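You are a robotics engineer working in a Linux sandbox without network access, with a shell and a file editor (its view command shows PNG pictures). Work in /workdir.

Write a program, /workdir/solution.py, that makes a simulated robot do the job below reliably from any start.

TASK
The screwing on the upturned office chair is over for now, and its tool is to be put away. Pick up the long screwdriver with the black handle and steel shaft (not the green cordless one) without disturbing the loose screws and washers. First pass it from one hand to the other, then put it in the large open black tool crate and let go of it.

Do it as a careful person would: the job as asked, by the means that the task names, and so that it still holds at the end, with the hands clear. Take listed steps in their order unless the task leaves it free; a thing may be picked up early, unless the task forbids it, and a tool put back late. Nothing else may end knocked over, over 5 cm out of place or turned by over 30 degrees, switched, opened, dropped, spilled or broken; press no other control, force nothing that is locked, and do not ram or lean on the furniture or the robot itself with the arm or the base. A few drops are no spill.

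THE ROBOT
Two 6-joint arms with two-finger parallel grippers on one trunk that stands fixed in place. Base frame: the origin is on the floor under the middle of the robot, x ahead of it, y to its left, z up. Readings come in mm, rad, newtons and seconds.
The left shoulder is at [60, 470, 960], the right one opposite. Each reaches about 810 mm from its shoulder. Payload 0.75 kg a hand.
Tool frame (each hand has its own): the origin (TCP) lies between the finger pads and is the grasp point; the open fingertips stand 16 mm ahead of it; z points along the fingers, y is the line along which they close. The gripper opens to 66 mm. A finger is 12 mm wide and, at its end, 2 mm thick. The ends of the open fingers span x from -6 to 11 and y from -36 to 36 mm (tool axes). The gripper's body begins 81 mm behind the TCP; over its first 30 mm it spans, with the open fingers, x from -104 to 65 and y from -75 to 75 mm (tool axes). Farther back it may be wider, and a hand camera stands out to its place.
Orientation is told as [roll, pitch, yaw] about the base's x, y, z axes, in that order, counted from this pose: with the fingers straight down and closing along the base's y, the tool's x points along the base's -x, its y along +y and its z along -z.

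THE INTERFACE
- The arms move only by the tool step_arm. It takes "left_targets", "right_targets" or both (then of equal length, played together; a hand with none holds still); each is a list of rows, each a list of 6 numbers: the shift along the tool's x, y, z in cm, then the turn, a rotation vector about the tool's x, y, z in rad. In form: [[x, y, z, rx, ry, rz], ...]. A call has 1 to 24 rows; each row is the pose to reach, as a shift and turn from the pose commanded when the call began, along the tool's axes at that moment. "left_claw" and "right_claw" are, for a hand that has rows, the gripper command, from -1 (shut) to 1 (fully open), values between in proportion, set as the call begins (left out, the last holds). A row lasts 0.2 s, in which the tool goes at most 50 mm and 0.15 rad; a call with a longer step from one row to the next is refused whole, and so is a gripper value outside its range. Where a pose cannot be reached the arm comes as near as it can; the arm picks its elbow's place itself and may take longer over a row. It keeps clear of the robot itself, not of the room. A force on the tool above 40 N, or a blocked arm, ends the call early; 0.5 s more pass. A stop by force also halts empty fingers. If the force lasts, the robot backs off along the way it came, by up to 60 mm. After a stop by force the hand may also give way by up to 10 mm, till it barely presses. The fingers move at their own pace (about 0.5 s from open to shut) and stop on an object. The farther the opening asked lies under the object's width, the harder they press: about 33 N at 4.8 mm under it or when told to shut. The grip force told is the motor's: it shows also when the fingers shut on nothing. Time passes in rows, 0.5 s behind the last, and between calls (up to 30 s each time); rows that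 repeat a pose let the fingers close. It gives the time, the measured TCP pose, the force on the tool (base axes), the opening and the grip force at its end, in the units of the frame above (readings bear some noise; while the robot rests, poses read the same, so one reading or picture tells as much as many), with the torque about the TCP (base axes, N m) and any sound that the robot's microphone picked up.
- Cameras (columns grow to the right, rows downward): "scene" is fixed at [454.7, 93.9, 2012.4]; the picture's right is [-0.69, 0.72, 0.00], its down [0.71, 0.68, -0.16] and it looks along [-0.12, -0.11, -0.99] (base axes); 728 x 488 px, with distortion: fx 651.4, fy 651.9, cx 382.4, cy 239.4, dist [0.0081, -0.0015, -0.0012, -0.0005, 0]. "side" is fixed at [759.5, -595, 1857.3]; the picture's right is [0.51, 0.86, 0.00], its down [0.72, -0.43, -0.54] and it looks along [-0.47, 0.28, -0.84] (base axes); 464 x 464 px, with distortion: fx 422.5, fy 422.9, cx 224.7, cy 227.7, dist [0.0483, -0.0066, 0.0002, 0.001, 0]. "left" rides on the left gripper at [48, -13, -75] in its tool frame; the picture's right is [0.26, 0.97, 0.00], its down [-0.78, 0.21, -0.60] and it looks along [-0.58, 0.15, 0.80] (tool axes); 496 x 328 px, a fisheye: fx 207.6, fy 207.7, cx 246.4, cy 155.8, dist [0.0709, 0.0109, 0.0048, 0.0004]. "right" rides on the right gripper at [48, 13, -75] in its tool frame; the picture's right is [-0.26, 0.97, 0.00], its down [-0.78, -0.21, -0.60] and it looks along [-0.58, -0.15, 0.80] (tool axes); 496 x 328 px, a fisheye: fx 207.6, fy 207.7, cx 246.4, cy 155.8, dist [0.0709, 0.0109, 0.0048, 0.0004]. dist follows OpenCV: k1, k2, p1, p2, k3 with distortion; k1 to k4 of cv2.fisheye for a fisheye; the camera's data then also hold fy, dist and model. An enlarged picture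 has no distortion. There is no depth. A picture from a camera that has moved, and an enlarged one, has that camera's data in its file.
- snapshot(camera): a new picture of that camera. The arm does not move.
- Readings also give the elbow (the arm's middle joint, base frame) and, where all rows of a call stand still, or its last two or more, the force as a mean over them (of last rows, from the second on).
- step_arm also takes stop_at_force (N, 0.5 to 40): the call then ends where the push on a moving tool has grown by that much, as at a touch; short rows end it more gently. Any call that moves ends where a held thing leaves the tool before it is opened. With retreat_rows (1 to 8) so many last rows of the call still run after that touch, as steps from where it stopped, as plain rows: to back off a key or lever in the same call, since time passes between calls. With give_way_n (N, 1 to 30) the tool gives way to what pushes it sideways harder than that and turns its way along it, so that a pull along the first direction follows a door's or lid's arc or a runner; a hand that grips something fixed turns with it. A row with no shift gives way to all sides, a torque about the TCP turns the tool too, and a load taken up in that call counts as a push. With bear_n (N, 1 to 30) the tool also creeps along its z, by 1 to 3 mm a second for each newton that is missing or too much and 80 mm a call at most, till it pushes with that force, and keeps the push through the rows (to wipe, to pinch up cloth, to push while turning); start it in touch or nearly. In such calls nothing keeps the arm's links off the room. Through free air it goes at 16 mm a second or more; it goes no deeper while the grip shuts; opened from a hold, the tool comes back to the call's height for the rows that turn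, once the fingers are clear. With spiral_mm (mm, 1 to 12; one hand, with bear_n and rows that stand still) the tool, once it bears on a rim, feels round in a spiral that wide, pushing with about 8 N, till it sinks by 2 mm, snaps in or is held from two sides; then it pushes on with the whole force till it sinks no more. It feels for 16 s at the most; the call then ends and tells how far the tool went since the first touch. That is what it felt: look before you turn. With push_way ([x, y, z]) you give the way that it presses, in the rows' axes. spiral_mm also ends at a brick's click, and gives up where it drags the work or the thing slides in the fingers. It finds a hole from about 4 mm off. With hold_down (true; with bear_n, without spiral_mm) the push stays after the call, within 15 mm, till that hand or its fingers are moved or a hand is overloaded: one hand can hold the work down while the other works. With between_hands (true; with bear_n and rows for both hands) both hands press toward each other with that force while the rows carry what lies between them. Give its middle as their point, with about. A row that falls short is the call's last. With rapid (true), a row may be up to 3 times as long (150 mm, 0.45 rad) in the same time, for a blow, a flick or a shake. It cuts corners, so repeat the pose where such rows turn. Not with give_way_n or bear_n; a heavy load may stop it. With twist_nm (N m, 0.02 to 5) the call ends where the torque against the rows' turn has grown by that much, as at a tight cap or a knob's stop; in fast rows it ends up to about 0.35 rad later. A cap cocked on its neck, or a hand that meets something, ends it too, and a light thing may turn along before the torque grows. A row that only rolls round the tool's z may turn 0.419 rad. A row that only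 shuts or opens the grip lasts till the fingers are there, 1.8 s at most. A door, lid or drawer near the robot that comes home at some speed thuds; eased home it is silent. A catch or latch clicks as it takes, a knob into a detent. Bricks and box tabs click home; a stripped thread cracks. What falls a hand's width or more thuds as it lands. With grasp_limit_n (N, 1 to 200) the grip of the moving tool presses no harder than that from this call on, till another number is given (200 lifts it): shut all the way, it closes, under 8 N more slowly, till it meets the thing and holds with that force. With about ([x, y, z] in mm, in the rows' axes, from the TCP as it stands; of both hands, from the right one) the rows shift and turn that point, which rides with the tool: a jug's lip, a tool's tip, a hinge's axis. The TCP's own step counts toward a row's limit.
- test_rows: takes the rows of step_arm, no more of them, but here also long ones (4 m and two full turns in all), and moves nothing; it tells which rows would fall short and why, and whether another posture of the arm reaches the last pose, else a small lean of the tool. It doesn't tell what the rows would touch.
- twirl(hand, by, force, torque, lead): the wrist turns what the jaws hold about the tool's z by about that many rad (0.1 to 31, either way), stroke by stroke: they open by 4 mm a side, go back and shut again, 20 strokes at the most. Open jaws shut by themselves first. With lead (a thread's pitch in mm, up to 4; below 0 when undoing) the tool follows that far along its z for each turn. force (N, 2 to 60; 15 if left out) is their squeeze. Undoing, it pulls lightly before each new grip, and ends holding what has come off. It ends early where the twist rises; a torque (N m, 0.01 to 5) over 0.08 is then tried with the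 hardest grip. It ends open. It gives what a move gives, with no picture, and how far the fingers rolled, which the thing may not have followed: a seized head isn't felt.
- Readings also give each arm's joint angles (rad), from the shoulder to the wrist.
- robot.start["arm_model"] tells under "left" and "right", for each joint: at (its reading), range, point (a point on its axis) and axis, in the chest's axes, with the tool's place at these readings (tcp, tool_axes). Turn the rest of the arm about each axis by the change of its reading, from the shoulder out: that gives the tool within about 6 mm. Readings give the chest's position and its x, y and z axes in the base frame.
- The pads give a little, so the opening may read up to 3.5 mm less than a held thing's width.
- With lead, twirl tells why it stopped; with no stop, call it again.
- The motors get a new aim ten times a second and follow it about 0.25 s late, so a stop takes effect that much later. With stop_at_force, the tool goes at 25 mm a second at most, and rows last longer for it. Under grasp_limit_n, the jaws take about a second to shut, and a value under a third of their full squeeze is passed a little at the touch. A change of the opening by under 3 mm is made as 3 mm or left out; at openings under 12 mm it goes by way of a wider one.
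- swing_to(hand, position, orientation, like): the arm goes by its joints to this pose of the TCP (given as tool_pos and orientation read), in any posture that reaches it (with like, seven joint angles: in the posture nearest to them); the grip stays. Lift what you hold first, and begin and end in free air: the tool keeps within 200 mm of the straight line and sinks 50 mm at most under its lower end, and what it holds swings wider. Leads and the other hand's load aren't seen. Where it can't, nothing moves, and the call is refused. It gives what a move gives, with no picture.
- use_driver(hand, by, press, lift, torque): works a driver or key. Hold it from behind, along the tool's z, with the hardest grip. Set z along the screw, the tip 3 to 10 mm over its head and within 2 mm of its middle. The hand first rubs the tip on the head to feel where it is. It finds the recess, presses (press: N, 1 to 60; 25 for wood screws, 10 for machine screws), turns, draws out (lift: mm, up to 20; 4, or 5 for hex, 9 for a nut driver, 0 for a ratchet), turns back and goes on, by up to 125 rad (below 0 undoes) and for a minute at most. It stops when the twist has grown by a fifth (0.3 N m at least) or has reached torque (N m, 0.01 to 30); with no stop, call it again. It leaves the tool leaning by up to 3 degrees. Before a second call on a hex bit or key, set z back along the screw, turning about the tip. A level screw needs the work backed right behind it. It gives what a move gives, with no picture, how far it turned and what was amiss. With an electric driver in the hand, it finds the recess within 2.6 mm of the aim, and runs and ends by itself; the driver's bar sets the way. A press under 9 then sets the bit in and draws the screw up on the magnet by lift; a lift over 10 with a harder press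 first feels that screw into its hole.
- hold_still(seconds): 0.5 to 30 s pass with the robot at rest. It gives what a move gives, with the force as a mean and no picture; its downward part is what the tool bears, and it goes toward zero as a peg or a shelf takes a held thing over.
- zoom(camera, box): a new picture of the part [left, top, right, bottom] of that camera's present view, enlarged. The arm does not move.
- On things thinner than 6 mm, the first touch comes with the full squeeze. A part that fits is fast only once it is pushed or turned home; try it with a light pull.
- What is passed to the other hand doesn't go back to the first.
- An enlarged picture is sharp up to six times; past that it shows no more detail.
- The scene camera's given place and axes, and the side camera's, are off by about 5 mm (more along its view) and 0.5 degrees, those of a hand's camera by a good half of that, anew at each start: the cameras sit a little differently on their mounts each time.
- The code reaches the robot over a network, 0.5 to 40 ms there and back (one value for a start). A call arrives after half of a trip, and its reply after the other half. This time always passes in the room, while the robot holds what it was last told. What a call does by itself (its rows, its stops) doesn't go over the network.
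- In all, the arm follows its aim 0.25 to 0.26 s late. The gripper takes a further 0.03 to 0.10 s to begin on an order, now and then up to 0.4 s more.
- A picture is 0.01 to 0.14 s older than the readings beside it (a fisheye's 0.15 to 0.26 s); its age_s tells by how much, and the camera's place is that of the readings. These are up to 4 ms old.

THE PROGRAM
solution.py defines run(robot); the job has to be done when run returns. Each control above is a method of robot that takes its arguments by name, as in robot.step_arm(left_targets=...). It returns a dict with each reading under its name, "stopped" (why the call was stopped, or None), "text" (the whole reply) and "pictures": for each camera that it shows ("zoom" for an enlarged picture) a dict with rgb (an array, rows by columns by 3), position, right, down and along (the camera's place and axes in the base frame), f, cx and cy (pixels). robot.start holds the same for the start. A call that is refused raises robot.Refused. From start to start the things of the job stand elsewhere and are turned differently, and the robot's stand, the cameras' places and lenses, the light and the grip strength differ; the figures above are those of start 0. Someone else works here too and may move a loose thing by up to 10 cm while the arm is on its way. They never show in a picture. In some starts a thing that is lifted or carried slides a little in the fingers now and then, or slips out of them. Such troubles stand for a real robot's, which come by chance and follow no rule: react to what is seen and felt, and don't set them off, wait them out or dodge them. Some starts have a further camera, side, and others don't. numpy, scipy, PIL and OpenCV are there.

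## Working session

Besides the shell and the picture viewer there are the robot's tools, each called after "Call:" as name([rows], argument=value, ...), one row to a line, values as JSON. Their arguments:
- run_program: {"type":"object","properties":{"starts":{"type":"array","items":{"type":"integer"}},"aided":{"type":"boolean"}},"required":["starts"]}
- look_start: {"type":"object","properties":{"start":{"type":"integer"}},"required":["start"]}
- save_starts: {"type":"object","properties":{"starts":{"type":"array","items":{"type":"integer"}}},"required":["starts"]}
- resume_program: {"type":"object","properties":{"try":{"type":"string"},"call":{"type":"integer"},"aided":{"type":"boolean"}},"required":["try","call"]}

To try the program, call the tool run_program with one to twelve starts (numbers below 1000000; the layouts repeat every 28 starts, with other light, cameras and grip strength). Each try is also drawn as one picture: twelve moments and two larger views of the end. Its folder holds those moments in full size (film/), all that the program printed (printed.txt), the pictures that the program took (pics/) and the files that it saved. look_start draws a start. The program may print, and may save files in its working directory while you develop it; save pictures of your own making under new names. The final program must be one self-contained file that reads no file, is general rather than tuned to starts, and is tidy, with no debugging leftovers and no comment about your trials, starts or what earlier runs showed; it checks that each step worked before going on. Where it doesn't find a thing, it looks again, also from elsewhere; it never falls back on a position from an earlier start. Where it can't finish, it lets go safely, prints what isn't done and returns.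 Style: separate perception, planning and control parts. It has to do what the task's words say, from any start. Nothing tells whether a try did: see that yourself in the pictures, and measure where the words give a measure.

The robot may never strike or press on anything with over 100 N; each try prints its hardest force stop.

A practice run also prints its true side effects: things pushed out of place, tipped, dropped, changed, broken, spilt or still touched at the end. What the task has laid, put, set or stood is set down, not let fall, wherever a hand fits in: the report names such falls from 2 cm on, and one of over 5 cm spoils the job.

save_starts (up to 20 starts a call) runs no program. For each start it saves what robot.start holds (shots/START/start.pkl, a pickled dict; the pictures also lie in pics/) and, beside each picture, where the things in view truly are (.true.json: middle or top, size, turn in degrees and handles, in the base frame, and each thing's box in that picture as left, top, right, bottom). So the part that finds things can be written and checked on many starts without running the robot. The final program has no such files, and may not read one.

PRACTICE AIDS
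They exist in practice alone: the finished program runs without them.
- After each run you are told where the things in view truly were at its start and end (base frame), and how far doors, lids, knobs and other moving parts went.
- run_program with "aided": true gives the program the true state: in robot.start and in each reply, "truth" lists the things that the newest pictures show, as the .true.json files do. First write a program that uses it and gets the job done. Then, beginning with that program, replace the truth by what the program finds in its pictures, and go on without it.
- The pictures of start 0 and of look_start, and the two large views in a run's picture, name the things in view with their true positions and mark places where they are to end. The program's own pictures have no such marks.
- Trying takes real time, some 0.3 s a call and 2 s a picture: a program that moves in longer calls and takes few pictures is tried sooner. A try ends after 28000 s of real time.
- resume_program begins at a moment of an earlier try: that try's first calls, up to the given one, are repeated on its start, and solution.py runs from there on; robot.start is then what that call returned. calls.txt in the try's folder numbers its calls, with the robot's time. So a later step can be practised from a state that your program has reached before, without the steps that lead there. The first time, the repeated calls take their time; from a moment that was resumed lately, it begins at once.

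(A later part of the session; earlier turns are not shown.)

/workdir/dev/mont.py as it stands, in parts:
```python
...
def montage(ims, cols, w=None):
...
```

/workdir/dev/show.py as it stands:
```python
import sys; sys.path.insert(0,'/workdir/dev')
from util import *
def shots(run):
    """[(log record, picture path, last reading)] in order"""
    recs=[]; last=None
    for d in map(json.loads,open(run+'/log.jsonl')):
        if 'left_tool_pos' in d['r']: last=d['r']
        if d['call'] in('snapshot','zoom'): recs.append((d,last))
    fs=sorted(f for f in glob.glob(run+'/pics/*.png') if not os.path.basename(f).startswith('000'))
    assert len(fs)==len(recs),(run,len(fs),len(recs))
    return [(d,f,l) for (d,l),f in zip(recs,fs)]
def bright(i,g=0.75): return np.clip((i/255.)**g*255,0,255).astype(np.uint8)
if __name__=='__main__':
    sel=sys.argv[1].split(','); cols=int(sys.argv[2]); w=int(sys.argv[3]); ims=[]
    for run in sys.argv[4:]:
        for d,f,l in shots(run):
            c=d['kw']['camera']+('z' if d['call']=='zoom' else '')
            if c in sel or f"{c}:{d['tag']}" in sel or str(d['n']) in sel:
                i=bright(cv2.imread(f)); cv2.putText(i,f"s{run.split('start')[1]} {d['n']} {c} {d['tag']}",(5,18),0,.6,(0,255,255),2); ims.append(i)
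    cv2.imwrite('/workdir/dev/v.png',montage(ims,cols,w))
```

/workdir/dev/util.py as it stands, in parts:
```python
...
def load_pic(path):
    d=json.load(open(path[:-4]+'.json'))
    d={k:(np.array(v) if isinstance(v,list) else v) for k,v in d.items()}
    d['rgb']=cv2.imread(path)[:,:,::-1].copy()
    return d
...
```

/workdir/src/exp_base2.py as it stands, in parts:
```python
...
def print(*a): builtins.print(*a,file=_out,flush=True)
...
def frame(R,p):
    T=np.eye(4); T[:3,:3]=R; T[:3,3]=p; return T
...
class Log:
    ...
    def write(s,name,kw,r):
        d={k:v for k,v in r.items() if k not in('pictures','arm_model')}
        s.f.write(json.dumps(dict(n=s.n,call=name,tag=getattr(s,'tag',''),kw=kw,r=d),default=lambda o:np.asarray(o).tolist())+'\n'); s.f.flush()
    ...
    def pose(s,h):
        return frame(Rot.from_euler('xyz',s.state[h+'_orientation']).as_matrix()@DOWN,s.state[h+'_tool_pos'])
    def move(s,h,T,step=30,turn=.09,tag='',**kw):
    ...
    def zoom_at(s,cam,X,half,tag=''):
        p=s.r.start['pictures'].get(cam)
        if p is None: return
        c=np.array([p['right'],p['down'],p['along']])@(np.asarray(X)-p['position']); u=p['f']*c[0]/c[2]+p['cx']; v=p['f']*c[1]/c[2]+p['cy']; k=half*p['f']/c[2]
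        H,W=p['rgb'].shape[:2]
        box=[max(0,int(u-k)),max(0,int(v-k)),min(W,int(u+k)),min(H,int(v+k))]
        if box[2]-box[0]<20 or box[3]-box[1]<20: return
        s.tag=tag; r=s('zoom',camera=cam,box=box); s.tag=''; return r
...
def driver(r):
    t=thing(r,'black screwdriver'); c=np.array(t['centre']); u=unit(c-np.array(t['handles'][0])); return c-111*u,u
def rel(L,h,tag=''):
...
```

View /workdir/dev/v.png

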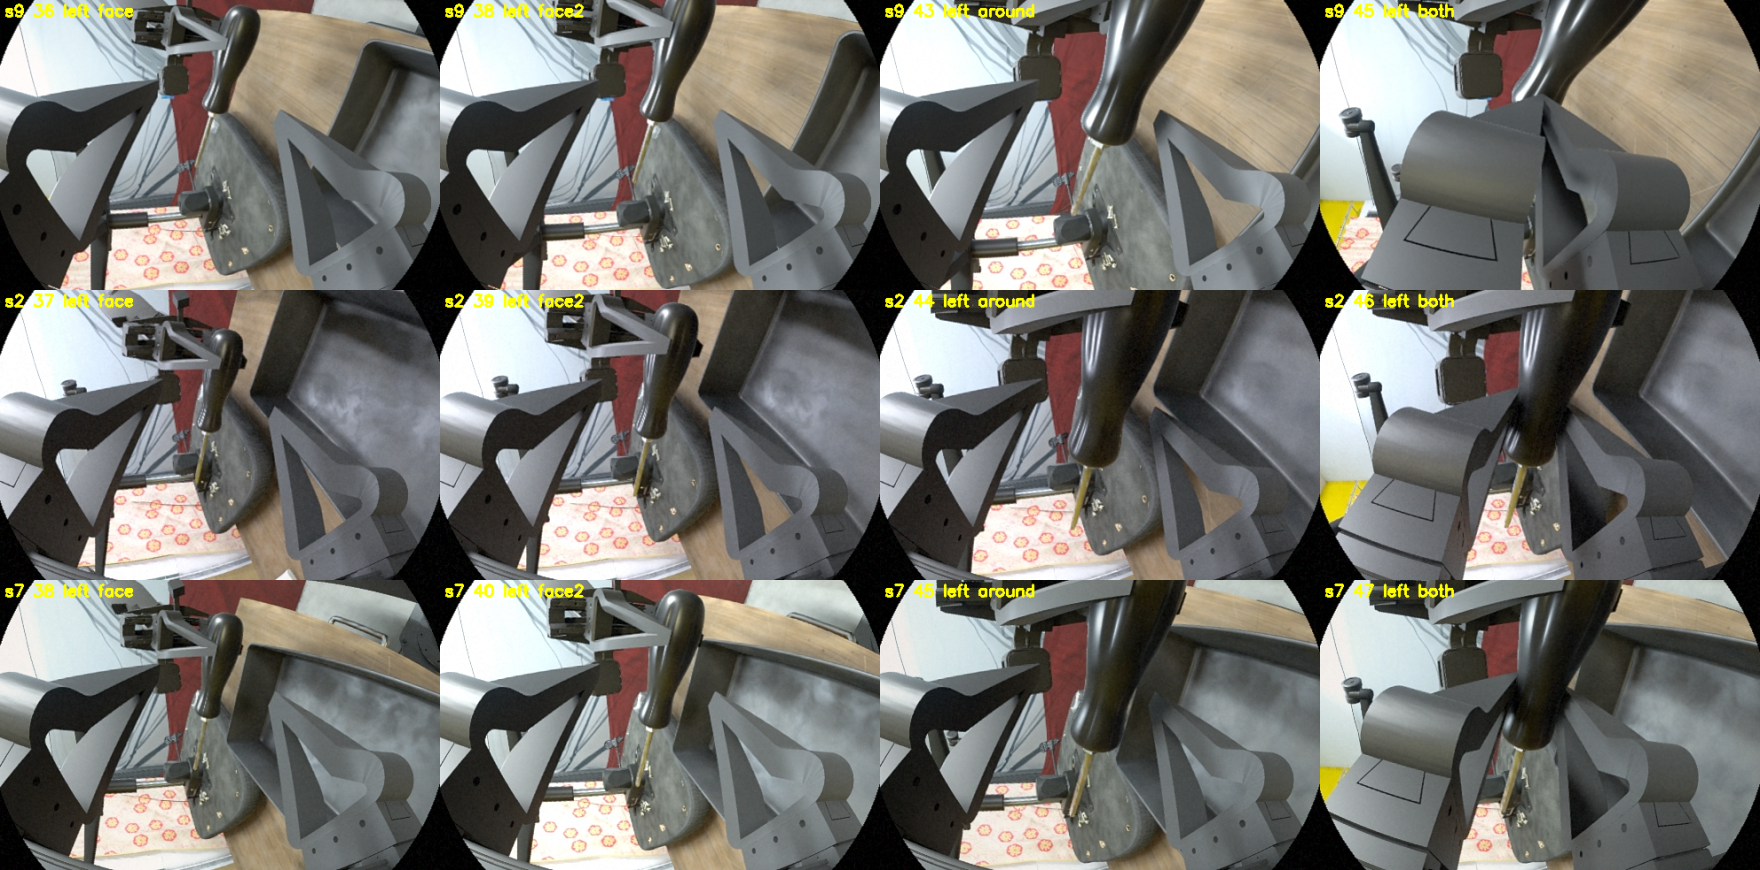

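```bash
cd /workdir; cat > src/a_head.py <<'E'
"""Take the black screwdriver off the upturned chair, pass it from hand to hand and lay it in the crate.

The file has five parts: geometry, the shapes of things, perception, planning and control.
Lengths are in mm, angles in rad; a pose is a 4 x 4 matrix in the robot's base frame.
"""
import itertools
from dataclasses import dataclass, replace

import cv2
import numpy as np
from scipy.spatial.transform import Rotation

# ---------------------------------------------------------------------------------------------
# Geometry
# ---------------------------------------------------------------------------------------------

UP = np.array([0.0, 0.0, 1.0])
FINGERS_DOWN = np.diag([-1.0, 1.0, -1.0])
DEG = np.pi / 180


def norm(v):
    return np.sqrt(np.einsum("...i,...i->...", v, v))


def dot(a, b):
    return np.einsum("...i,...i->...", a, b)


def unit(v):
    v = np.asarray(v, float)
    return v / (norm(v)[..., None] + 1e-12)


def heading(yaw):
    """Level unit vectors at these angles from the base's x."""
    return np.stack([np.cos(yaw), np.sin(yaw), np.zeros_like(yaw)], -1)


def turn(vector):
    return Rotation.from_rotvec(vector).as_matrix()


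def make_pose(axes, origin):
    pose = np.eye(4)
    pose[:3, :3], pose[:3, 3] = axes, origin
    return pose


def tool_pose(origin, roll=0.0, pitch=0.0, yaw=0.0):
    return make_pose(Rotation.from_euler("xyz", [roll, pitch, yaw]).as_matrix() @ FINGERS_DOWN, origin)


def shifted(pose, base=(0, 0, 0), own=(0, 0, 0)):
    """The pose moved along the base's axes and along its own."""
    return make_pose(pose[:3, :3], pose[:3, 3] + base + pose[:3, :3] @ own)


def to_base(pose, points):
    return np.asarray(points) @ pose[:3, :3].T + pose[:3, 3]


def to_local(pose, points):
    return (np.asarray(points) - pose[:3, 3]) @ pose[:3, :3]


def offset(start, goal):
    """Shift and rotation vector that lead from start to goal, in start's axes."""
    return to_local(start, goal[:3, 3]), Rotation.from_matrix(start[:3, :3].T @ goal[:3, :3]).as_rotvec()


def between(start, goal, share):
    shift, rotation = offset(start, goal)
    return start @ make_pose(turn(share * rotation), share * shift)


def distance_to_segment(points, a, b):
    share = np.clip(dot(points - a, b - a) / (dot(b - a, b - a) + 1e-9), 0, 1)
    return norm(points - a - share[..., None] * (b - a))

E
cat > src/b_driver.py <<'E'

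@dataclass(frozen=True)
class Driver:
    """The screwdriver: the butt of its handle and the direction to its tip."""
    butt: np.ndarray
    axis: np.ndarray

    LENGTH = 222.0
    BELLY, WAIST = 33.0, 86.0
    # Distance from the butt and radius there.
    PROFILE = np.array([[0, 0], [1, 5.5], [4, 10.5], [8, 13.6], [15, 16.0], [22, 17.1], [30, 17.4], [45, 16.8],
                        [60, 14.8], [75, 12.4], [85, 11.5], [95, 12.6], [108, 14.8], [113, 13.8], [117, 9.0],
                        [118, 5.2], [124.5, 5.2], [125, 3.0], [217, 3.0], [222, 0.5]])
    # Lying on a flat top: the height of its axis at the butt, and the slope towards the tip.
    REST_HEIGHT, REST_SLOPE = 16.8, -0.035

    @classmethod
    def radius(cls, station):
        return np.interp(station, *cls.PROFILE.T)

    def at(self, station):
        return self.butt + np.asarray(station, float)[..., None] * self.axis

    def moved(self, pose):
        return Driver(to_base(pose, self.butt), pose[:3, :3] @ self.axis)

    def seen_from(self, pose):
        return self.moved(np.linalg.inv(pose))

E
cat > src/c_view.py <<'E'

# ---------------------------------------------------------------------------------------------
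# Perception
# ---------------------------------------------------------------------------------------------

def blur(image, sigma):
    return cv2.GaussianBlur(image, (0, 0), sigma) if sigma else image


class View:
    """A picture with its camera, and how well it supports the edges of a shape."""

    def __init__(self, picture):
        self.rgb = np.asarray(picture["rgb"], np.uint8)
        self.eye = np.array(picture["position"], float)
        self.axes = unit([picture["right"], picture["down"], picture["along"]])
        self.focal = np.array([picture["f"], picture.get("fy", picture["f"])], float)
        self.centre = np.array([picture["cx"], picture["cy"]], float)
        self.fisheye = picture.get("model") == "fisheye"
        self.dist = np.array(picture.get("dist", np.zeros(5)), float)
        self.size = np.array(self.rgb.shape[1::-1])
        self.log = np.log(self.rgb.astype(np.float32) + 20)
        self.usable = np.ones(self.rgb.shape[:2], np.uint8)
        if self.fisheye:
            columns, rows = np.meshgrid(*map(np.arange, self.size))
            self.usable[np.hypot(columns - self.size[0] / 2, rows - self.size[1] / 2) > 0.47 * self.size[0]] = 0
        self._edges = {}

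    def project(self, points):
        return self._pixels((points - self.eye) @ self.axes.T)

    def _pixels(self, local):
        x, y, z = np.moveaxis(local, -1, 0)
        k = self.dist
        if self.fisheye:
            aside = np.hypot(x, y) + 1e-9
            angle = np.arctan2(aside, z)
            a2 = angle * angle
            scale = angle * (1 + a2 * (k[0] + a2 * (k[1] + a2 * (k[2] + a2 * k[3])))) / aside
            u, v = x * scale, y * scale
        else:
            depth = np.maximum(z, 1.0)
            u, v = np.clip(x / depth, -2, 2), np.clip(y / depth, -2, 2)
            r2 = u * u + v * v
            scale = 1 + r2 * (k[0] + r2 * (k[1] + r2 * k[4]))
            u, v = (u * scale + 2 * k[2] * u * v + k[3] * (r2 + 2 * u * u),
                    v * scale + 2 * k[3] * u * v + k[2] * (r2 + 2 * v * v))
        return np.stack([u, v], -1) * self.focal + self.centre

    @staticmethod
    def _look_up(image, pixels):
        flat = np.asarray(pixels, np.float32).reshape(-1, pixels.shape[-2], 2)
        values = cv2.remap(image, flat, None, cv2.INTER_LINEAR, borderMode=cv2.BORDER_CONSTANT)
        return values.reshape(pixels.shape[:-1] + image.shape[2:])

    def sample(self, image, points):
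        return self._look_up(image, self.project(points))

    def shows(self, points):
        return self.sample(self.usable, points) > 0

    def hide(self, corners):
        """Leave out the part of the picture that a convex body covers."""
        pixels = np.clip(self.project(corners), -4000, 4000)
        cv2.fillConvexPoly(self.usable, cv2.convexHull(np.round(pixels).astype(np.int32)), 0)
        self._edges.clear()

    def edges(self, spread):
        if spread not in self._edges:
            self._edges[spread] = (blur(self.edges(0), spread) * np.sqrt(1 + spread ** 2 / 2) if spread
                                   else edge_field(self.log) * self.usable[..., None])
        return self._edges[spread]

    def support(self, points, normals, spread):
        """From -1 to 1: is there an edge at each point, running along the plane with that normal?"""
        local, across = (points - self.eye) @ self.axes.T, normals @ self.axes.T
        a, b = across[..., 0], across[..., 1]
        if self.fisheye:
            lean = across[..., 2] / (norm(local) + local[..., 2])
            a, b = a - lean * local[..., 0], b - lean * local[..., 1]
        field = self._look_up(self.edges(spread), self._pixels(local))
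        return (field[..., 0] * (a * a - b * b) + field[..., 1] * 2 * a * b) / (a * a + b * b + 1e-12)


def edge_field(image):
    """Edges as vectors at twice their normal's angle, about 1 long whatever their contrast."""
    grey = image.mean(2, keepdims=True)
    channels = np.concatenate([blur(grey, 0.7)[..., None], 0.6 * blur(image - grey, 1.0)], 2)
    gx, gy = (cv2.Scharr(channels, -1, *order, scale=1 / 32) for order in ((1, 0), (0, 1)))
    xx, yy, xy = (gx * gx).sum(2), (gy * gy).sum(2), (gx * gy).sum(2)
    energy = xx + yy
    floor = 3 * np.median(energy) + 0.01 ** 2
    level = 0.5 * energy + blur(energy, 2.0) + floor
    return np.stack([xx - yy, 2 * xy], -1) / level[..., None]


def evolve(merit, population, spreads, rounds=14):
    """Differential evolution on ever sharper edges. Gives the best member and its merit."""
    rng = np.random.default_rng(0)
    population = np.array(population, float)
    for spread in spreads:
        scores = merit(population, spread)
        for _ in range(rounds):
            count = len(population)
            leader = population[rng.choice(np.argsort(-scores)[:count // 4], count)]
            a, b = population[rng.permutation(count)], population[rng.permutation(count)]
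            pull, stir = rng.uniform(0, 1, (2, count, 1))
            trial = population + pull * (leader - population) + 0.7 * stir * (a - b)
            trial_scores = merit(trial, spread)
            better = trial_scores > scores
            population[better], scores[better] = trial[better], trial_scores[better]
    best = scores.argmax()
    return population[best], float(scores[best])


def fit(merit, sigma, spreads, seeds=3000, keep=100):
    """The best parameters about zero, where each is thought to lie within about its sigma."""
    sigma = np.asarray(sigma, float)

    def posterior(normalised, spread):
        return merit(normalised * sigma, spread) - 0.004 * dot(normalised, normalised)

    pool = np.random.default_rng(1).normal(size=(seeds, len(sigma)))
    pool[0] = 0
    best, _ = evolve(posterior, pool[np.argsort(-posterior(pool, spreads[0]))[:keep]], spreads)
    return best * sigma, float(merit((best * sigma)[None], spreads[-1])[0])

E
cat > src/d_see_driver.py <<'E'

HANDLE_STATIONS = np.r_[np.arange(14.0, 108, 4.5), 108, 111, 113.5, 115.5]
SHAFT_STATIONS = np.r_[121.0, np.arange(128.0, 218, 6.0)]
BUTT_RADIUS = 15.7


def driver_outline(eye, butt, axis):
    """Points and surface normals of the outline that screwdrivers (n x 3 each) show to a camera."""
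    butt, axis = butt[:, None], axis[:, None]
    ahead = dot(eye - butt, axis)
    aside = eye - butt - ahead[..., None] * axis
    toward = unit(aside)
    across = np.cross(axis, toward)
    stations = np.tile(np.r_[HANDLE_STATIONS, SHAFT_STATIONS], 2)
    side = np.repeat([1.0, -1.0], len(stations) // 2)
    radius = Driver.radius(stations)
    slope = (Driver.radius(stations + 1.5) - Driver.radius(stations - 1.5)) / 3 * (stations < 120)
    cos = np.clip((radius + slope * (ahead - stations)) / norm(aside), -1, 1)
    radial = cos[..., None] * toward + (side * np.sqrt(1 - cos ** 2))[..., None] * across
    points = butt + stations[:, None] * axis + radius[:, None] * radial
    normals = radial - slope[:, None] * axis

    middle = butt + BUTT_RADIUS * axis
    sight = eye - middle
    rear = np.cross(across, unit(sight))
    rear *= -np.sign(dot(rear, axis))[..., None]
    angles = np.linspace(-1.3, 1.3, 11)[:, None]
    sin = BUTT_RADIUS / norm(sight)[..., None]
    cap = sin * unit(sight) + np.sqrt(np.abs(1 - sin ** 2)) * (np.cos(angles) * rear + np.sin(angles) * across)
    return np.concatenate([points, middle + BUTT_RADIUS * cap], 1), np.concatenate([normals, cap], 1)


def in_sight(view, driver, points):
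    """Which of these points the screwdriver's own handle leaves open to the camera."""
    stations = np.arange(16.0, 109, 6)
    gaps = distance_to_segment(driver.at(stations)[:, None], view.eye, points)
    return (gaps > Driver.radius(stations)[:, None] - 1.6).all(0)


def fit_driver(view, guess, axes, shift, swing, spreads=(5, 2.5, 1.2, 0)):
    """Fit the screwdriver near a guess. shift and swing: how far it may be off along and about the axes."""
    pivot = 60.0
    seen = in_sight(view, guess, driver_outline(view.eye, guess.butt[None], guess.axis[None])[0][0])

    def place(parameters):
        axis = Rotation.from_rotvec(parameters[:, 3:] @ axes.T).apply(guess.axis)
        return guess.at(pivot) + parameters[:, :3] @ axes.T - pivot * axis, axis

    def merit(parameters, spread):
        points, normals = driver_outline(view.eye, *place(parameters))
        return view.support(points[:, seen], normals[:, seen], spread).mean(1)

    best, score = fit(merit, np.r_[shift, swing], spreads)
    butt, axis = place(best[None])
    return Driver(butt[0], axis[0]), score

E
cat > dev/build.sh <<'E'
cd /workdir; cat src/[a-z]_*.py > dev/core.py
E
sh dev/build.sh
cat > dev/t1.py <<'E'
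import sys,time; sys.path.insert(0,'/workdir/dev')
from show import *
import core as C
from core import Driver, View, DEG
np.set_printoptions(suppress=True,linewidth=200,precision=1)
def true_driver(r):
    t=next((t for t in r['truth'] if t['name']=='black screwdriver'),None)
    if t is None: return None
    c=np.array(t['centre']); u=C.unit(c-np.array(t['handles'][0])); return Driver(c-111*u,u)
def hand_pose(l,h): return C.tool_pose(l[h+'_tool_pos'],*l[h+'_orientation'])
def draw(v,d,im=None,k=1,col=(0,255,0)):
    if im is None:
        im=bright(v.rgb[:,:,::-1].copy()); im[v.usable==0]=im[v.usable==0]*[0.7,0.7,1]
        im=cv2.resize(im,None,fx=k,fy=k,interpolation=cv2.INTER_CUBIC)
    if d is None: return im
    P,N=C.driver_outline(v.eye,d.butt[None],d.axis[None]); s=C.in_sight(v,d,P[0])
    for p in v.project(P[0][s]): cv2.circle(im,tuple(np.clip(np.round((p+.5)*k-.5),-999,9999).astype(int)),1,col,-1)
    return im
def rel(d,T):
    l=d.seen_from(T); s=-l.butt[0]/l.axis[0]; return np.r_[s,l.at(s)[1:],np.degrees(l.axis[1:])]
if __name__=='__main__':
  sel=sys.argv[1].split(','); ims=[]
  for run in sys.argv[2:]:
    for d,f,l in shots(run):
        h=d['kw']['camera']
        if f"{h}:{d['tag']}" not in sel: continue
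        v=View(load_pic(f)); g=true_driver(d['r']); T=hand_pose(l,h); t=time.time()
        if hasattr(C,'hide_fingers'): C.hide_fingers(v,T,l[h+'_width'])
        e,sc=C.fit_driver(v,g,T[:3,:3],[10,10,10],[0,5*DEG,5*DEG])
        print(run[-7:],d['tag'],'%.2f'%sc,'fit',rel(e,T),'read',rel(g,T),'%.1fs'%(time.time()-t))
        im=draw(v,e); cv2.putText(im,f"s{run.split('start')[1]} {d['tag']} {sc:.2f}",(5,18),0,.6,(0,255,255),2); ims.append(im)
  cv2.imwrite('dev/v.png',montage(ims,4))
E
python3 dev/t1.py right:hover,right:around2,right:offer,left:face runs/006_start9 runs/006_start2 runs/006_start7 runs/006_start5
```

```text
_start9 hover 0.64 fit [31.2 -4.6 96.1  2.  -3.2] read [31.2 -1.9 86.4 -0.3  0.1] 0.2s
_start9 around2 0.50 fit [36.7 -4.7 16.9  1.5 -3.5] read [34.  -3.   7.4 -0.1  0.3] 0.2s
_start9 offer 0.67 fit [44.1 -1.5  6.9  0.7 -3.9] read [19.8  6.8 -2.4 -1.7 -7.2] 0.2s
_start9 face 0.61 fit [ 66.2   9.7 119.4  -2.2  -0.5] read [ 41.8  -2.  104.9   1.1  -0.4] 0.2s
_start2 hover 0.59 fit [27.2 -5.7 87.6 -1.2 -0.6] read [33.6 -2.6 78.9  0.5 -0.1] 0.2s
_start2 around2 0.57 fit [31.9 -2.   1.2 -2.1  2.3] read [32.8 -1.6  1.1 -0.1  0.4] 0.2s
_start2 offer 0.61 fit [32.2 -1.5  1.  -0.4  1.4] read [27.9  0.4 -3.1  1.   0.3] 0.2s
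_start2 face 0.54 fit [ 31.3   4.1 109.3   3.1  -0.5] read [ 35.8  -0.4 107.    0.6  -1. ] 0.2s
_start7 hover 0.56 fit [29.8  4.  94.6  4.4  1.5] read [34.3 -3.3 85.4  0.1  0.2] 0.2s
_start7 around2 0.64 fit [33.1 -1.3 10.4  4.2  3.5] read [34.4 -4.1  9.3  0.   0.1] 0.2s
_start7 offer 0.62 fit [32.8  0.1  7.2  0.9  0.9] read [37.7  1.6  5.  -2.3  2.5] 0.2s
_start7 face 0.47 fit [ 33.1   3.5 114.5   1.8  -4.4] read [ 37.6  -4.8 105.2   1.4   0.5] 0.1s
_start5 hover 0.46 fit [28.9  1.9 92.8 -1.6  2.2] read [33.3 -1.9 86.2  0.1  0.2] 0.2s
_start5 around2 0.48 fit [31.2 -4.1  1.3 -2.5  6.2] read [32.6 -5.3 10.3 -0.1  0.3] 0.1s
_start5 offer 0.60 fit [31.5 -0.6 -3.4 -0.9  3.6] read [47.1 -6.1 16.9  1.   7. ] 0.1s
_start5 face 0.57 fit [ 25.2 -12.2 106.5   0.5  -4.8] read [ 38.4  -1.6 106.3  -0.5  -0.5] 0.2s
```

View /workdir/dev/v.png

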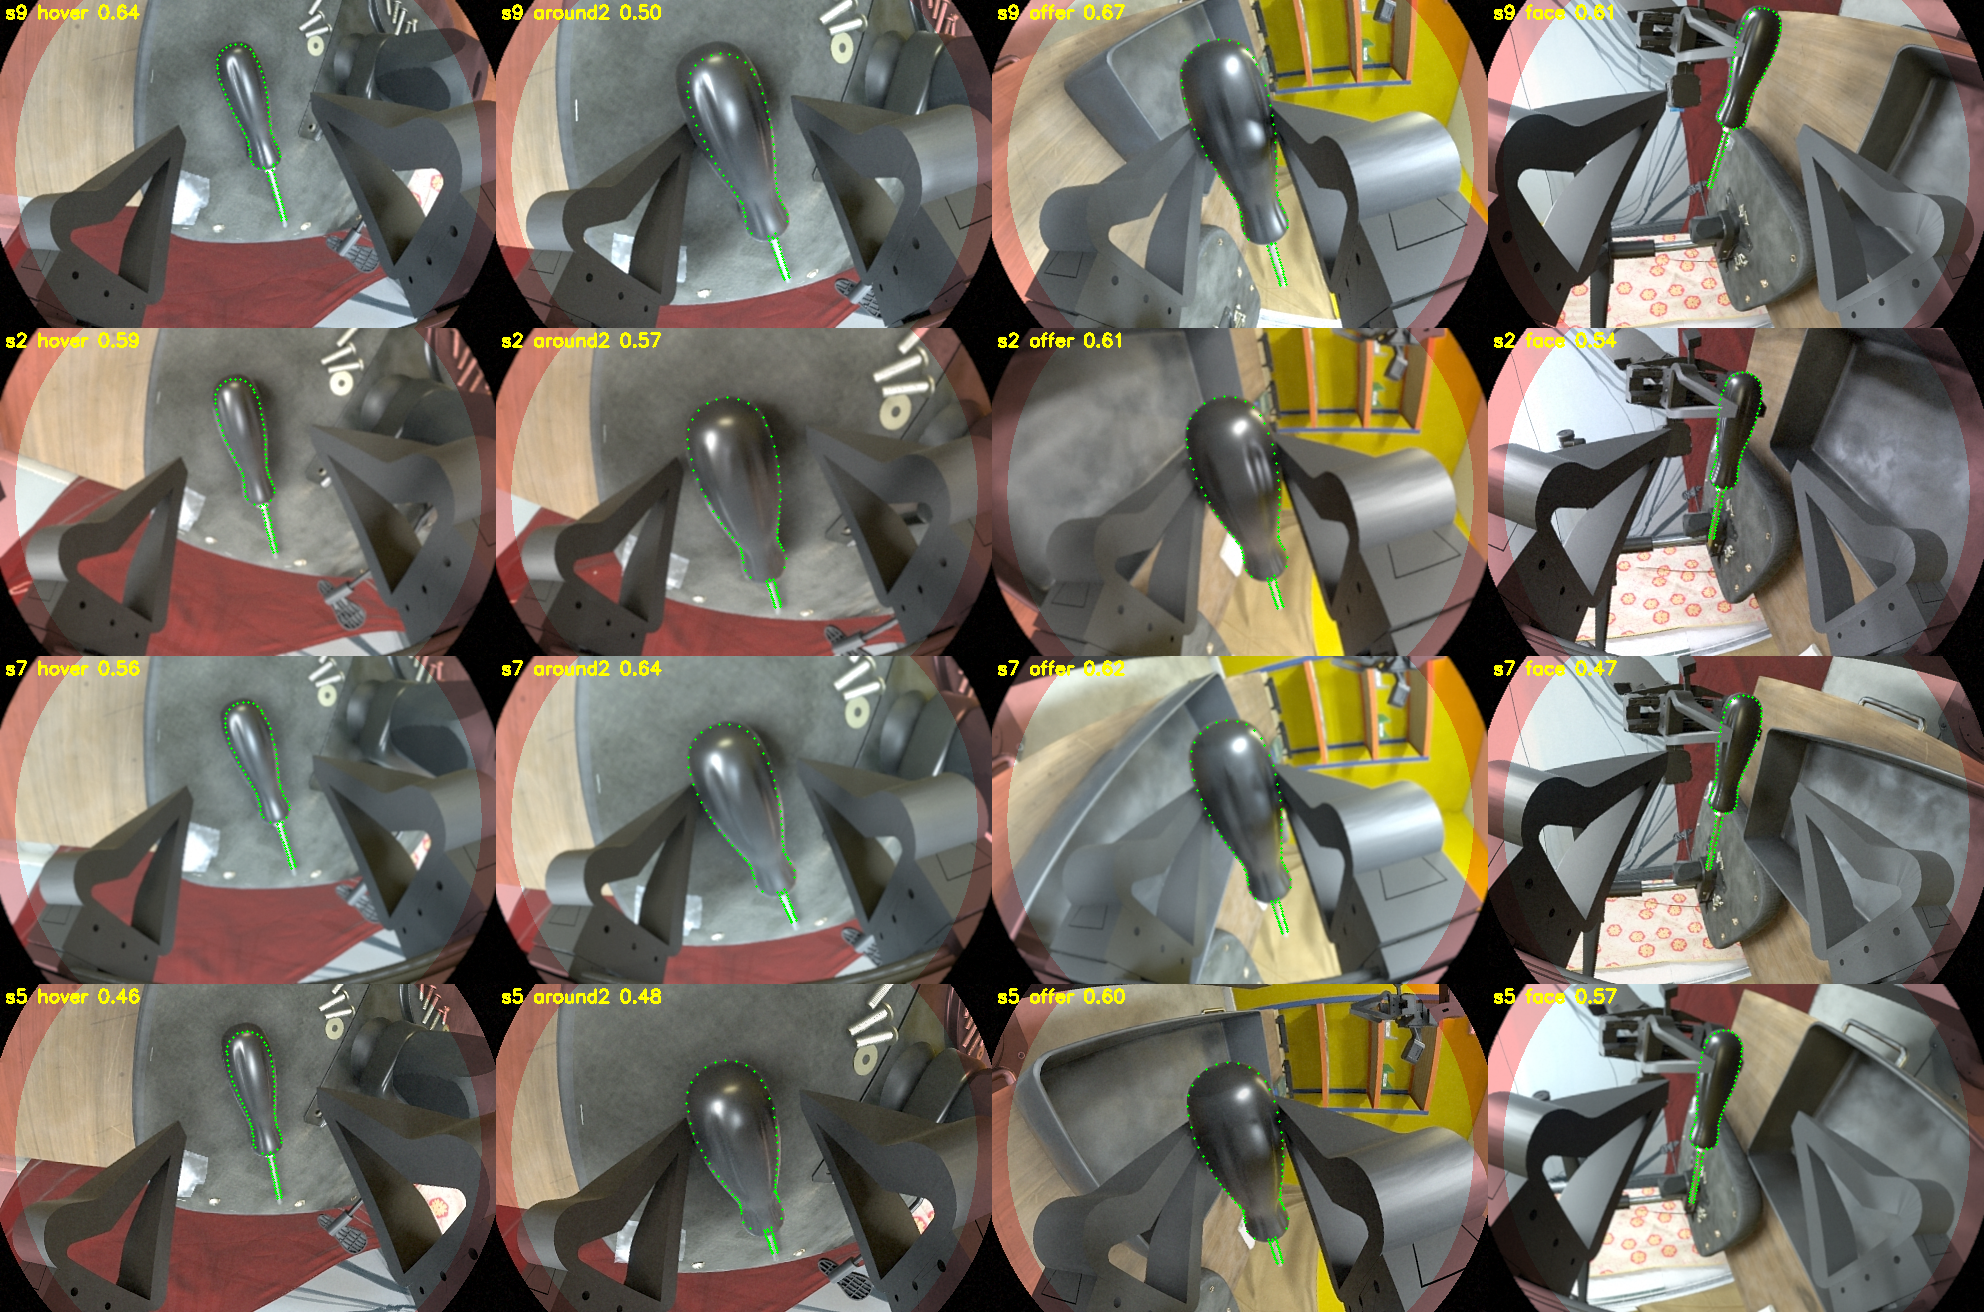

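```bash
cd /workdir; python3 - <<'E'
s=open('src/c_view.py').read()
s=s.replace('''    def support(self, points, normals, spread):
        """From -1 to 1: is there an edge at each point, running along the plane with that normal?"""''','''    def support(self, points, normals, spread, brighter=0.0):
        """About -1 to 1: is there an edge at each point, along the plane with that normal?

        brighter: the weight given to the picture getting brighter the way that the normal points.
        """''')
s=s.replace('''        return (field[..., 0] * (a * a - b * b) + field[..., 1] * 2 * a * b) / (a * a + b * b + 1e-12)
''','''        length = np.hypot(a, b) + 1e-9
        a, b = a / length, b / length
        return (field[..., 0] * (a * a - b * b) + field[..., 1] * 2 * a * b
                + brighter * (field[..., 2] * a + field[..., 3] * b)) / (1 + np.abs(brighter))
''')
s=s.replace('''"""Edges as vectors at twice their normal's angle, about 1 long whatever their contrast."""''','''"""Edges as vectors at twice their normal's angle, and the grey slope: about 1 long whatever the contrast."""''')
s=s.replace("    return np.stack([xx - yy, 2 * xy], -1) / level[..., None]","    root = np.sqrt(level)\n    return np.stack([(xx - yy) / level, 2 * xy / level, gx[..., 0] / root, gy[..., 0] / root], -1)")
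open('src/c_view.py','w').write(s)
E
cat > src/d_see_driver.py <<'E'

def finger_corners(width, side):
    """Corners of the hull round one finger, in the tool's frame."""
    corners = np.array([[-6, 0, 16], [11, 0, 16], [-6, 3, 16], [11, 3, 16], [-17, 0, -62], [20, 0, -62],
                        [-17, 34, -40], [20, 34, -40], [-17, 36, -75], [20, 36, -75], [-17, 0, -85], [20, 0, -85]])
    return (corners + [0, width / 2, 0]) * [1, side, 1]


def hide_fingers(view, pose, width):
    for side in (-1, 1):
        view.hide(to_base(pose, finger_corners(width + 3, side)))


class Outline:
    """The outline that screwdrivers show to a camera: both flanks and the two round ends of the handle."""
    FLANK = np.r_[np.arange(14.0, 109, 4.5), 121.0, np.arange(128.0, 214, 6.0), 218.5, 220.5]
    STATIONS = np.tile(FLANK, 2)
    SIDES = np.repeat([1.0, -1.0], len(FLANK))
    RADII = Driver.radius(STATIONS)
    SLOPES = (Driver.radius(STATIONS + 1) - Driver.radius(STATIONS - 1)) / 2
    # Each end as a ball: its station, its radius, the way that it faces, and the angles used of its rim.
    ENDS = ((15.7, 15.7, -1, np.linspace(-1.3, 1.3, 13)), (106.0, 14.6, 1, np.array([-1.1, -0.8, -0.5, 0.5, 0.8, 1.1])))
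    ON_HANDLE = np.r_[STATIONS < 118, np.ones(len(ENDS[0][3]) + len(ENDS[1][3]), bool)]
    BRIGHTER_OUTSIDE = np.where(ON_HANDLE, 0.45, -0.15)

    @classmethod
    def trace(cls, eye, butt, axis, girth=1.0):
        """Points and outward normals for n screwdrivers. The handle has flats, so its girth varies."""
        butt, axis, girth = butt[:, None], axis[:, None], np.reshape(girth, (-1, 1))
        ahead = dot(eye - butt, axis)
        aside = eye - butt - ahead[..., None] * axis
        toward = unit(aside)
        across = np.cross(axis, toward)
        radii = cls.RADII * np.where(cls.STATIONS < 118, girth, 1.0)
        cos = np.clip((radii + cls.SLOPES * (ahead - cls.STATIONS)) / norm(aside), -1, 1)
        radial = cos[..., None] * toward + (cls.SIDES * np.sqrt(1 - cos ** 2))[..., None] * across
        points = [butt + cls.STATIONS[:, None] * axis + radii[..., None] * radial]
        normals = [radial - cls.SLOPES[:, None] * axis]
        for station, radius, facing, angles in cls.ENDS:
            size = (radius * girth)[..., None]
            middle = butt + (station + facing * (radius - size)) * axis
            sight = unit(eye - middle)
            outward = np.cross(across, sight)
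            outward *= facing * np.sign(dot(outward, axis))[..., None]
            sin = np.minimum(size / norm(eye - middle)[..., None], 1)
            rim = np.cos(angles)[:, None] * outward + np.sin(angles)[:, None] * across
            normals.append(sin * sight + np.sqrt(1 - sin ** 2) * rim)
            points.append(middle + size * normals[-1])
        return np.concatenate(points, 1), np.concatenate(normals, 1)

    @classmethod
    def in_sight(cls, eye, driver):
        """Which of the points the screwdriver's own handle leaves open to the camera."""
        points = cls.trace(eye, driver.butt[None], driver.axis[None])[0][0]
        stations = np.arange(16.0, 107, 6)
        gaps = distance_to_segment(driver.at(stations)[:, None], eye, points)
        return (gaps > Driver.radius(stations)[:, None] - 1.6).all(0)


def fit_driver(view, guess, axes, shift, swing, spreads=(5, 2.5, 1.2, 0)):
    """Fit the screwdriver near a guess. shift and swing: how far it may be off along and about the axes."""
    pivot = 60.0
    seen = Outline.in_sight(view.eye, guess)

    def place(parameters):
        axis = Rotation.from_rotvec(parameters[:, 3:6] @ axes.T).apply(guess.axis)
        return guess.at(pivot) + parameters[:, :3] @ axes.T - pivot * axis, axis

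    def merit(parameters, spread):
        points, normals = Outline.trace(view.eye, *place(parameters), 1 + parameters[:, 6])
        return view.support(points[:, seen], normals[:, seen], spread, Outline.BRIGHTER_OUTSIDE[seen]).mean(1)

    best, score = fit(merit, np.r_[shift, swing, 0.025], spreads)
    butt, axis = place(best[None])
    fit_driver.girth=1+best[6]
    return Driver(butt[0], axis[0]), score

E
sh dev/build.sh
sed -i 's/P,N=C.driver_outline(v.eye,d.butt\[None\],d.axis\[None\]); s=C.in_sight(v,d,P\[0\])/P,N=C.Outline.trace(v.eye,d.butt[None],d.axis[None],getattr(C.fit_driver,"girth",1)); s=C.Outline.in_sight(v.eye,d)/' dev/t1.py
cat > dev/t2.py <<'E'
from t1 import *
sel=sys.argv[1].split(',')
for run in sys.argv[2:]:
    out=[]
    for d,f,l in shots(run):
        h=d['kw']['camera']
        if f"{h}:{d['tag']}" not in sel: continue
        v=View(load_pic(f)); g=true_driver(d['r']); T=hand_pose(l,h)
        C.hide_fingers(v,T,l[h+'_width'])
        e,sc=C.fit_driver(v,g,T[:3,:3],[12,12,12],[0,5*DEG,5*DEG])
        x=rel(e,T)-rel(g,T)
        out.append('%.2f g%.2f %3.0f %3.0f %3.0f %2.0f %2.0f'%(sc,C.fit_driver.girth,*x))
    print(run[-2:],' | '.join(out))
E
python3 dev/t2.py right:hover,right:hover2,right:near,right:around,right:around2,right:shut,right:lifted runs/006_*; python3 dev/t2.py left:face,left:face2,left:near,left:around,left:both,left:away runs/006_*
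python3 dev/t1.py right:hover,right:around,left:near,left:over runs/006_start4 runs/006_start6 >/dev/null
```

```text
t1 0.32 g0.98 -10  14  25 -1 -6 | 0.32 g1.00  -9  11  25 -4 -6 | 0.67 g0.99   1  -3   5  3 -3 | 0.65 g0.99   2  -3   4  3 -3 | 0.62 g0.99   3  -2   3  3 -2 | 0.61 g0.98   3  -1   3  3 -3 | 0.81 g0.99   4  -1   4  2 -4 | 0.55 g0.99  15  -8   8  4  2
t2 0.37 g0.97 -13  14  27 -4 -3 | 0.63 g0.99  -2  -3   4 -2 -1 | 0.66 g1.00  -2  -3   5 -2 -1 | 0.64 g0.99  -1  -2   3 -2 -1 | 0.56 g0.99  -1  -1   3 -2 -1 | 0.50 g0.99  -0  -0   3 -3 -2 | 0.68 g0.98  -1   0   3 -3 -2 | 0.56 g1.00   4  -1   4 -2  0
t3 0.71 g0.95   2   2   2 -2  0 | 0.36 g0.99  -8  20  19 -8 -3 | 0.59 g0.99   2   2   2 -2  0 | 0.61 g0.98   2   1   2 -2 -0 | 0.58 g0.99   2   1   1 -2  0 | 0.51 g0.99   2   0   2 -2 -1 | 0.62 g0.97   2   0   1 -1  0 | 0.57 g0.99   3  -6  -1 -1 -1
t4 0.77 g0.99   4  -3   3  2  3 | 0.75 g0.98   2  -3   3  3  3 | 0.67 g0.99   1  -3   2  3  2 | 0.63 g0.99   1  -3   2  2  2 | 0.58 g0.99  -1  -3   2  2  3 | 0.57 g1.00  -0  -2   3  1  1 | 0.70 g0.98   1  -2   3  1  2 | 0.54 g0.98  -9   4  -5  1 -2
t5 0.68 g1.00   4   4  -8 -2  3 | 0.66 g0.99   3   3  -8 -2  2 | 0.63 g1.00   1   2  -9 -2  3 | 0.60 g1.00  -0   1 -10 -2  3 | 0.53 g1.01  -2   1  -8 -2  4 | 0.48 g1.00  -1  -0 -10 -2  4 | 0.52 g1.00  -2  -0  -7 -1  3 | 0.57 g1.00 -15   6 -21 -3 -3
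t6 0.69 g0.99   5  -1   2 -6  1 | 0.72 g0.99   5  -1   1 -6  1 | 0.66 g1.00   4  -2   1 -6  1 | 0.60 g1.00   3  -2  -1 -6  1 | 0.56 g0.99   3  -4  -1 -6  2 | 0.50 g0.99   4  -3  -1 -7  1 | 0.67 g0.97   4  -3  -2 -6  2 | 0.53 g0.98  -3  -4  -8 -6 -2
t7 0.67 g1.00   0   7   2  5  1 | 0.62 g1.01   0   6   2  4  1 | 0.71 g0.99   0   4   4  5 -1 | 0.65 g1.00  -0   3   3  5 -0 | 0.61 g0.98  -1   3   4  5 -0 | 0.54 g0.99   0   3   5  4 -0 | 0.54 g0.98  -0   3   5  4 -1 | 0.53 g0.99  -5  -2   3  4 -3
t9 0.70 g1.01   3  -2   1  2 -2 | 0.71 g1.00   5  -2   1  2 -1 | 0.74 g1.00   6  -2   3  2 -3 | 0.73 g1.00   8  -2   3  3 -3 | 0.68 g1.00   9  -2   4  3 -4 | 0.69 g0.99   9  -2   4  2 -4 | 0.75 g0.99   9  -1   4  2 -4 | 0.61 g1.01  24  -9  11  3  2
t1 0.43 g0.96  -1   5  23 -1 -3 | 0.45 g0.97   2   6  24 -1 -2 | 0.45 g0.96 -13   7  28 -2 -3 | 0.39 g0.98 -21   7  25 -1 -6 | 0.30 g0.98 -19   7  22 -1 -4 | 0.34 g0.96 -16   7  19 -2 -4
t2 0.35 g0.97  -7   8  12  1 -3 | 0.37 g0.98  -5  10  26 -0 -2 | 0.36 g0.96 -13   8  19  1 -0 | 0.38 g0.96 -19  10  23  0 -6 | 0.34 g0.97 -18  10  22 -1 -7 | 0.33 g0.96 -13   8  17 -0 -6
t3 0.33 g0.97   6   8  17  1 -0 | 0.33 g0.97  -2   9  25  0 -1 | 0.46 g0.97  -9  12  37 -1 -0 | 0.45 g0.98 -13  11  33 -2 -5 | 0.39 g0.99 -12  11  32 -2 -5 | 0.42 g0.98 -10  10  30 -2 -4
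t4 0.42 g0.96 -38   1  31 -2 -3 | 0.61 g1.02 -24  -5 -12  1 -6 | 0.53 g0.99 -20  -5 -14  1 -6 | 0.41 g1.00 -23  -1  -9 -1 -5 | 0.37 g1.01 -21   9  26 -5  2 | 0.40 g1.00 -20   8  23 -4  2
t5 0.47 g0.97 -18  -7  11 -0 -5 | 0.56 g0.98 -13  -8  -1  0 -4 | 0.47 g0.97 -18  -5   6 -1 -5 | 0.35 g1.01 -23  -3   6 -0 -5 | 0.36 g0.98 -18  -3   4 -3 -8 | 0.37 g0.98 -17  -4   3 -4 -7
t6 0.37 g0.96  12   1  31 -3 -3 | 0.43 g0.95  10   2  27 -3 -2 | 0.44 g0.97  -6   4  37 -3 -3 | 0.44 g0.97 -19   6  37 -3 -6 | 0.38 g0.97 -11   6  30 -3 -5 | 0.36 g0.97  -8   5  27 -3 -4
t7 0.41 g0.97  -7  11  16 -0 -5 | 0.51 g0.96  -1   8   7 -0 -4 | 0.46 g0.96 -12  10  23 -1 -6 | 0.45 g0.98 -18  10  22 -2 -6 | 0.32 g0.98 -14   9  19 -0 -7 | 0.32 g0.98 -13   9  18 -1 -7
t9 0.53 g0.94  24  15  21 -4 -1 | 0.50 g0.96  15  13  27 -5 -1 | 0.41 g0.98   8  15  37 -5 -1 | 0.44 g0.98   0  15  35 -6 -5 | 0.30 g0.97  13  12  40 -2  4 | 0.00 g1.00   0   0   0  0  0
```

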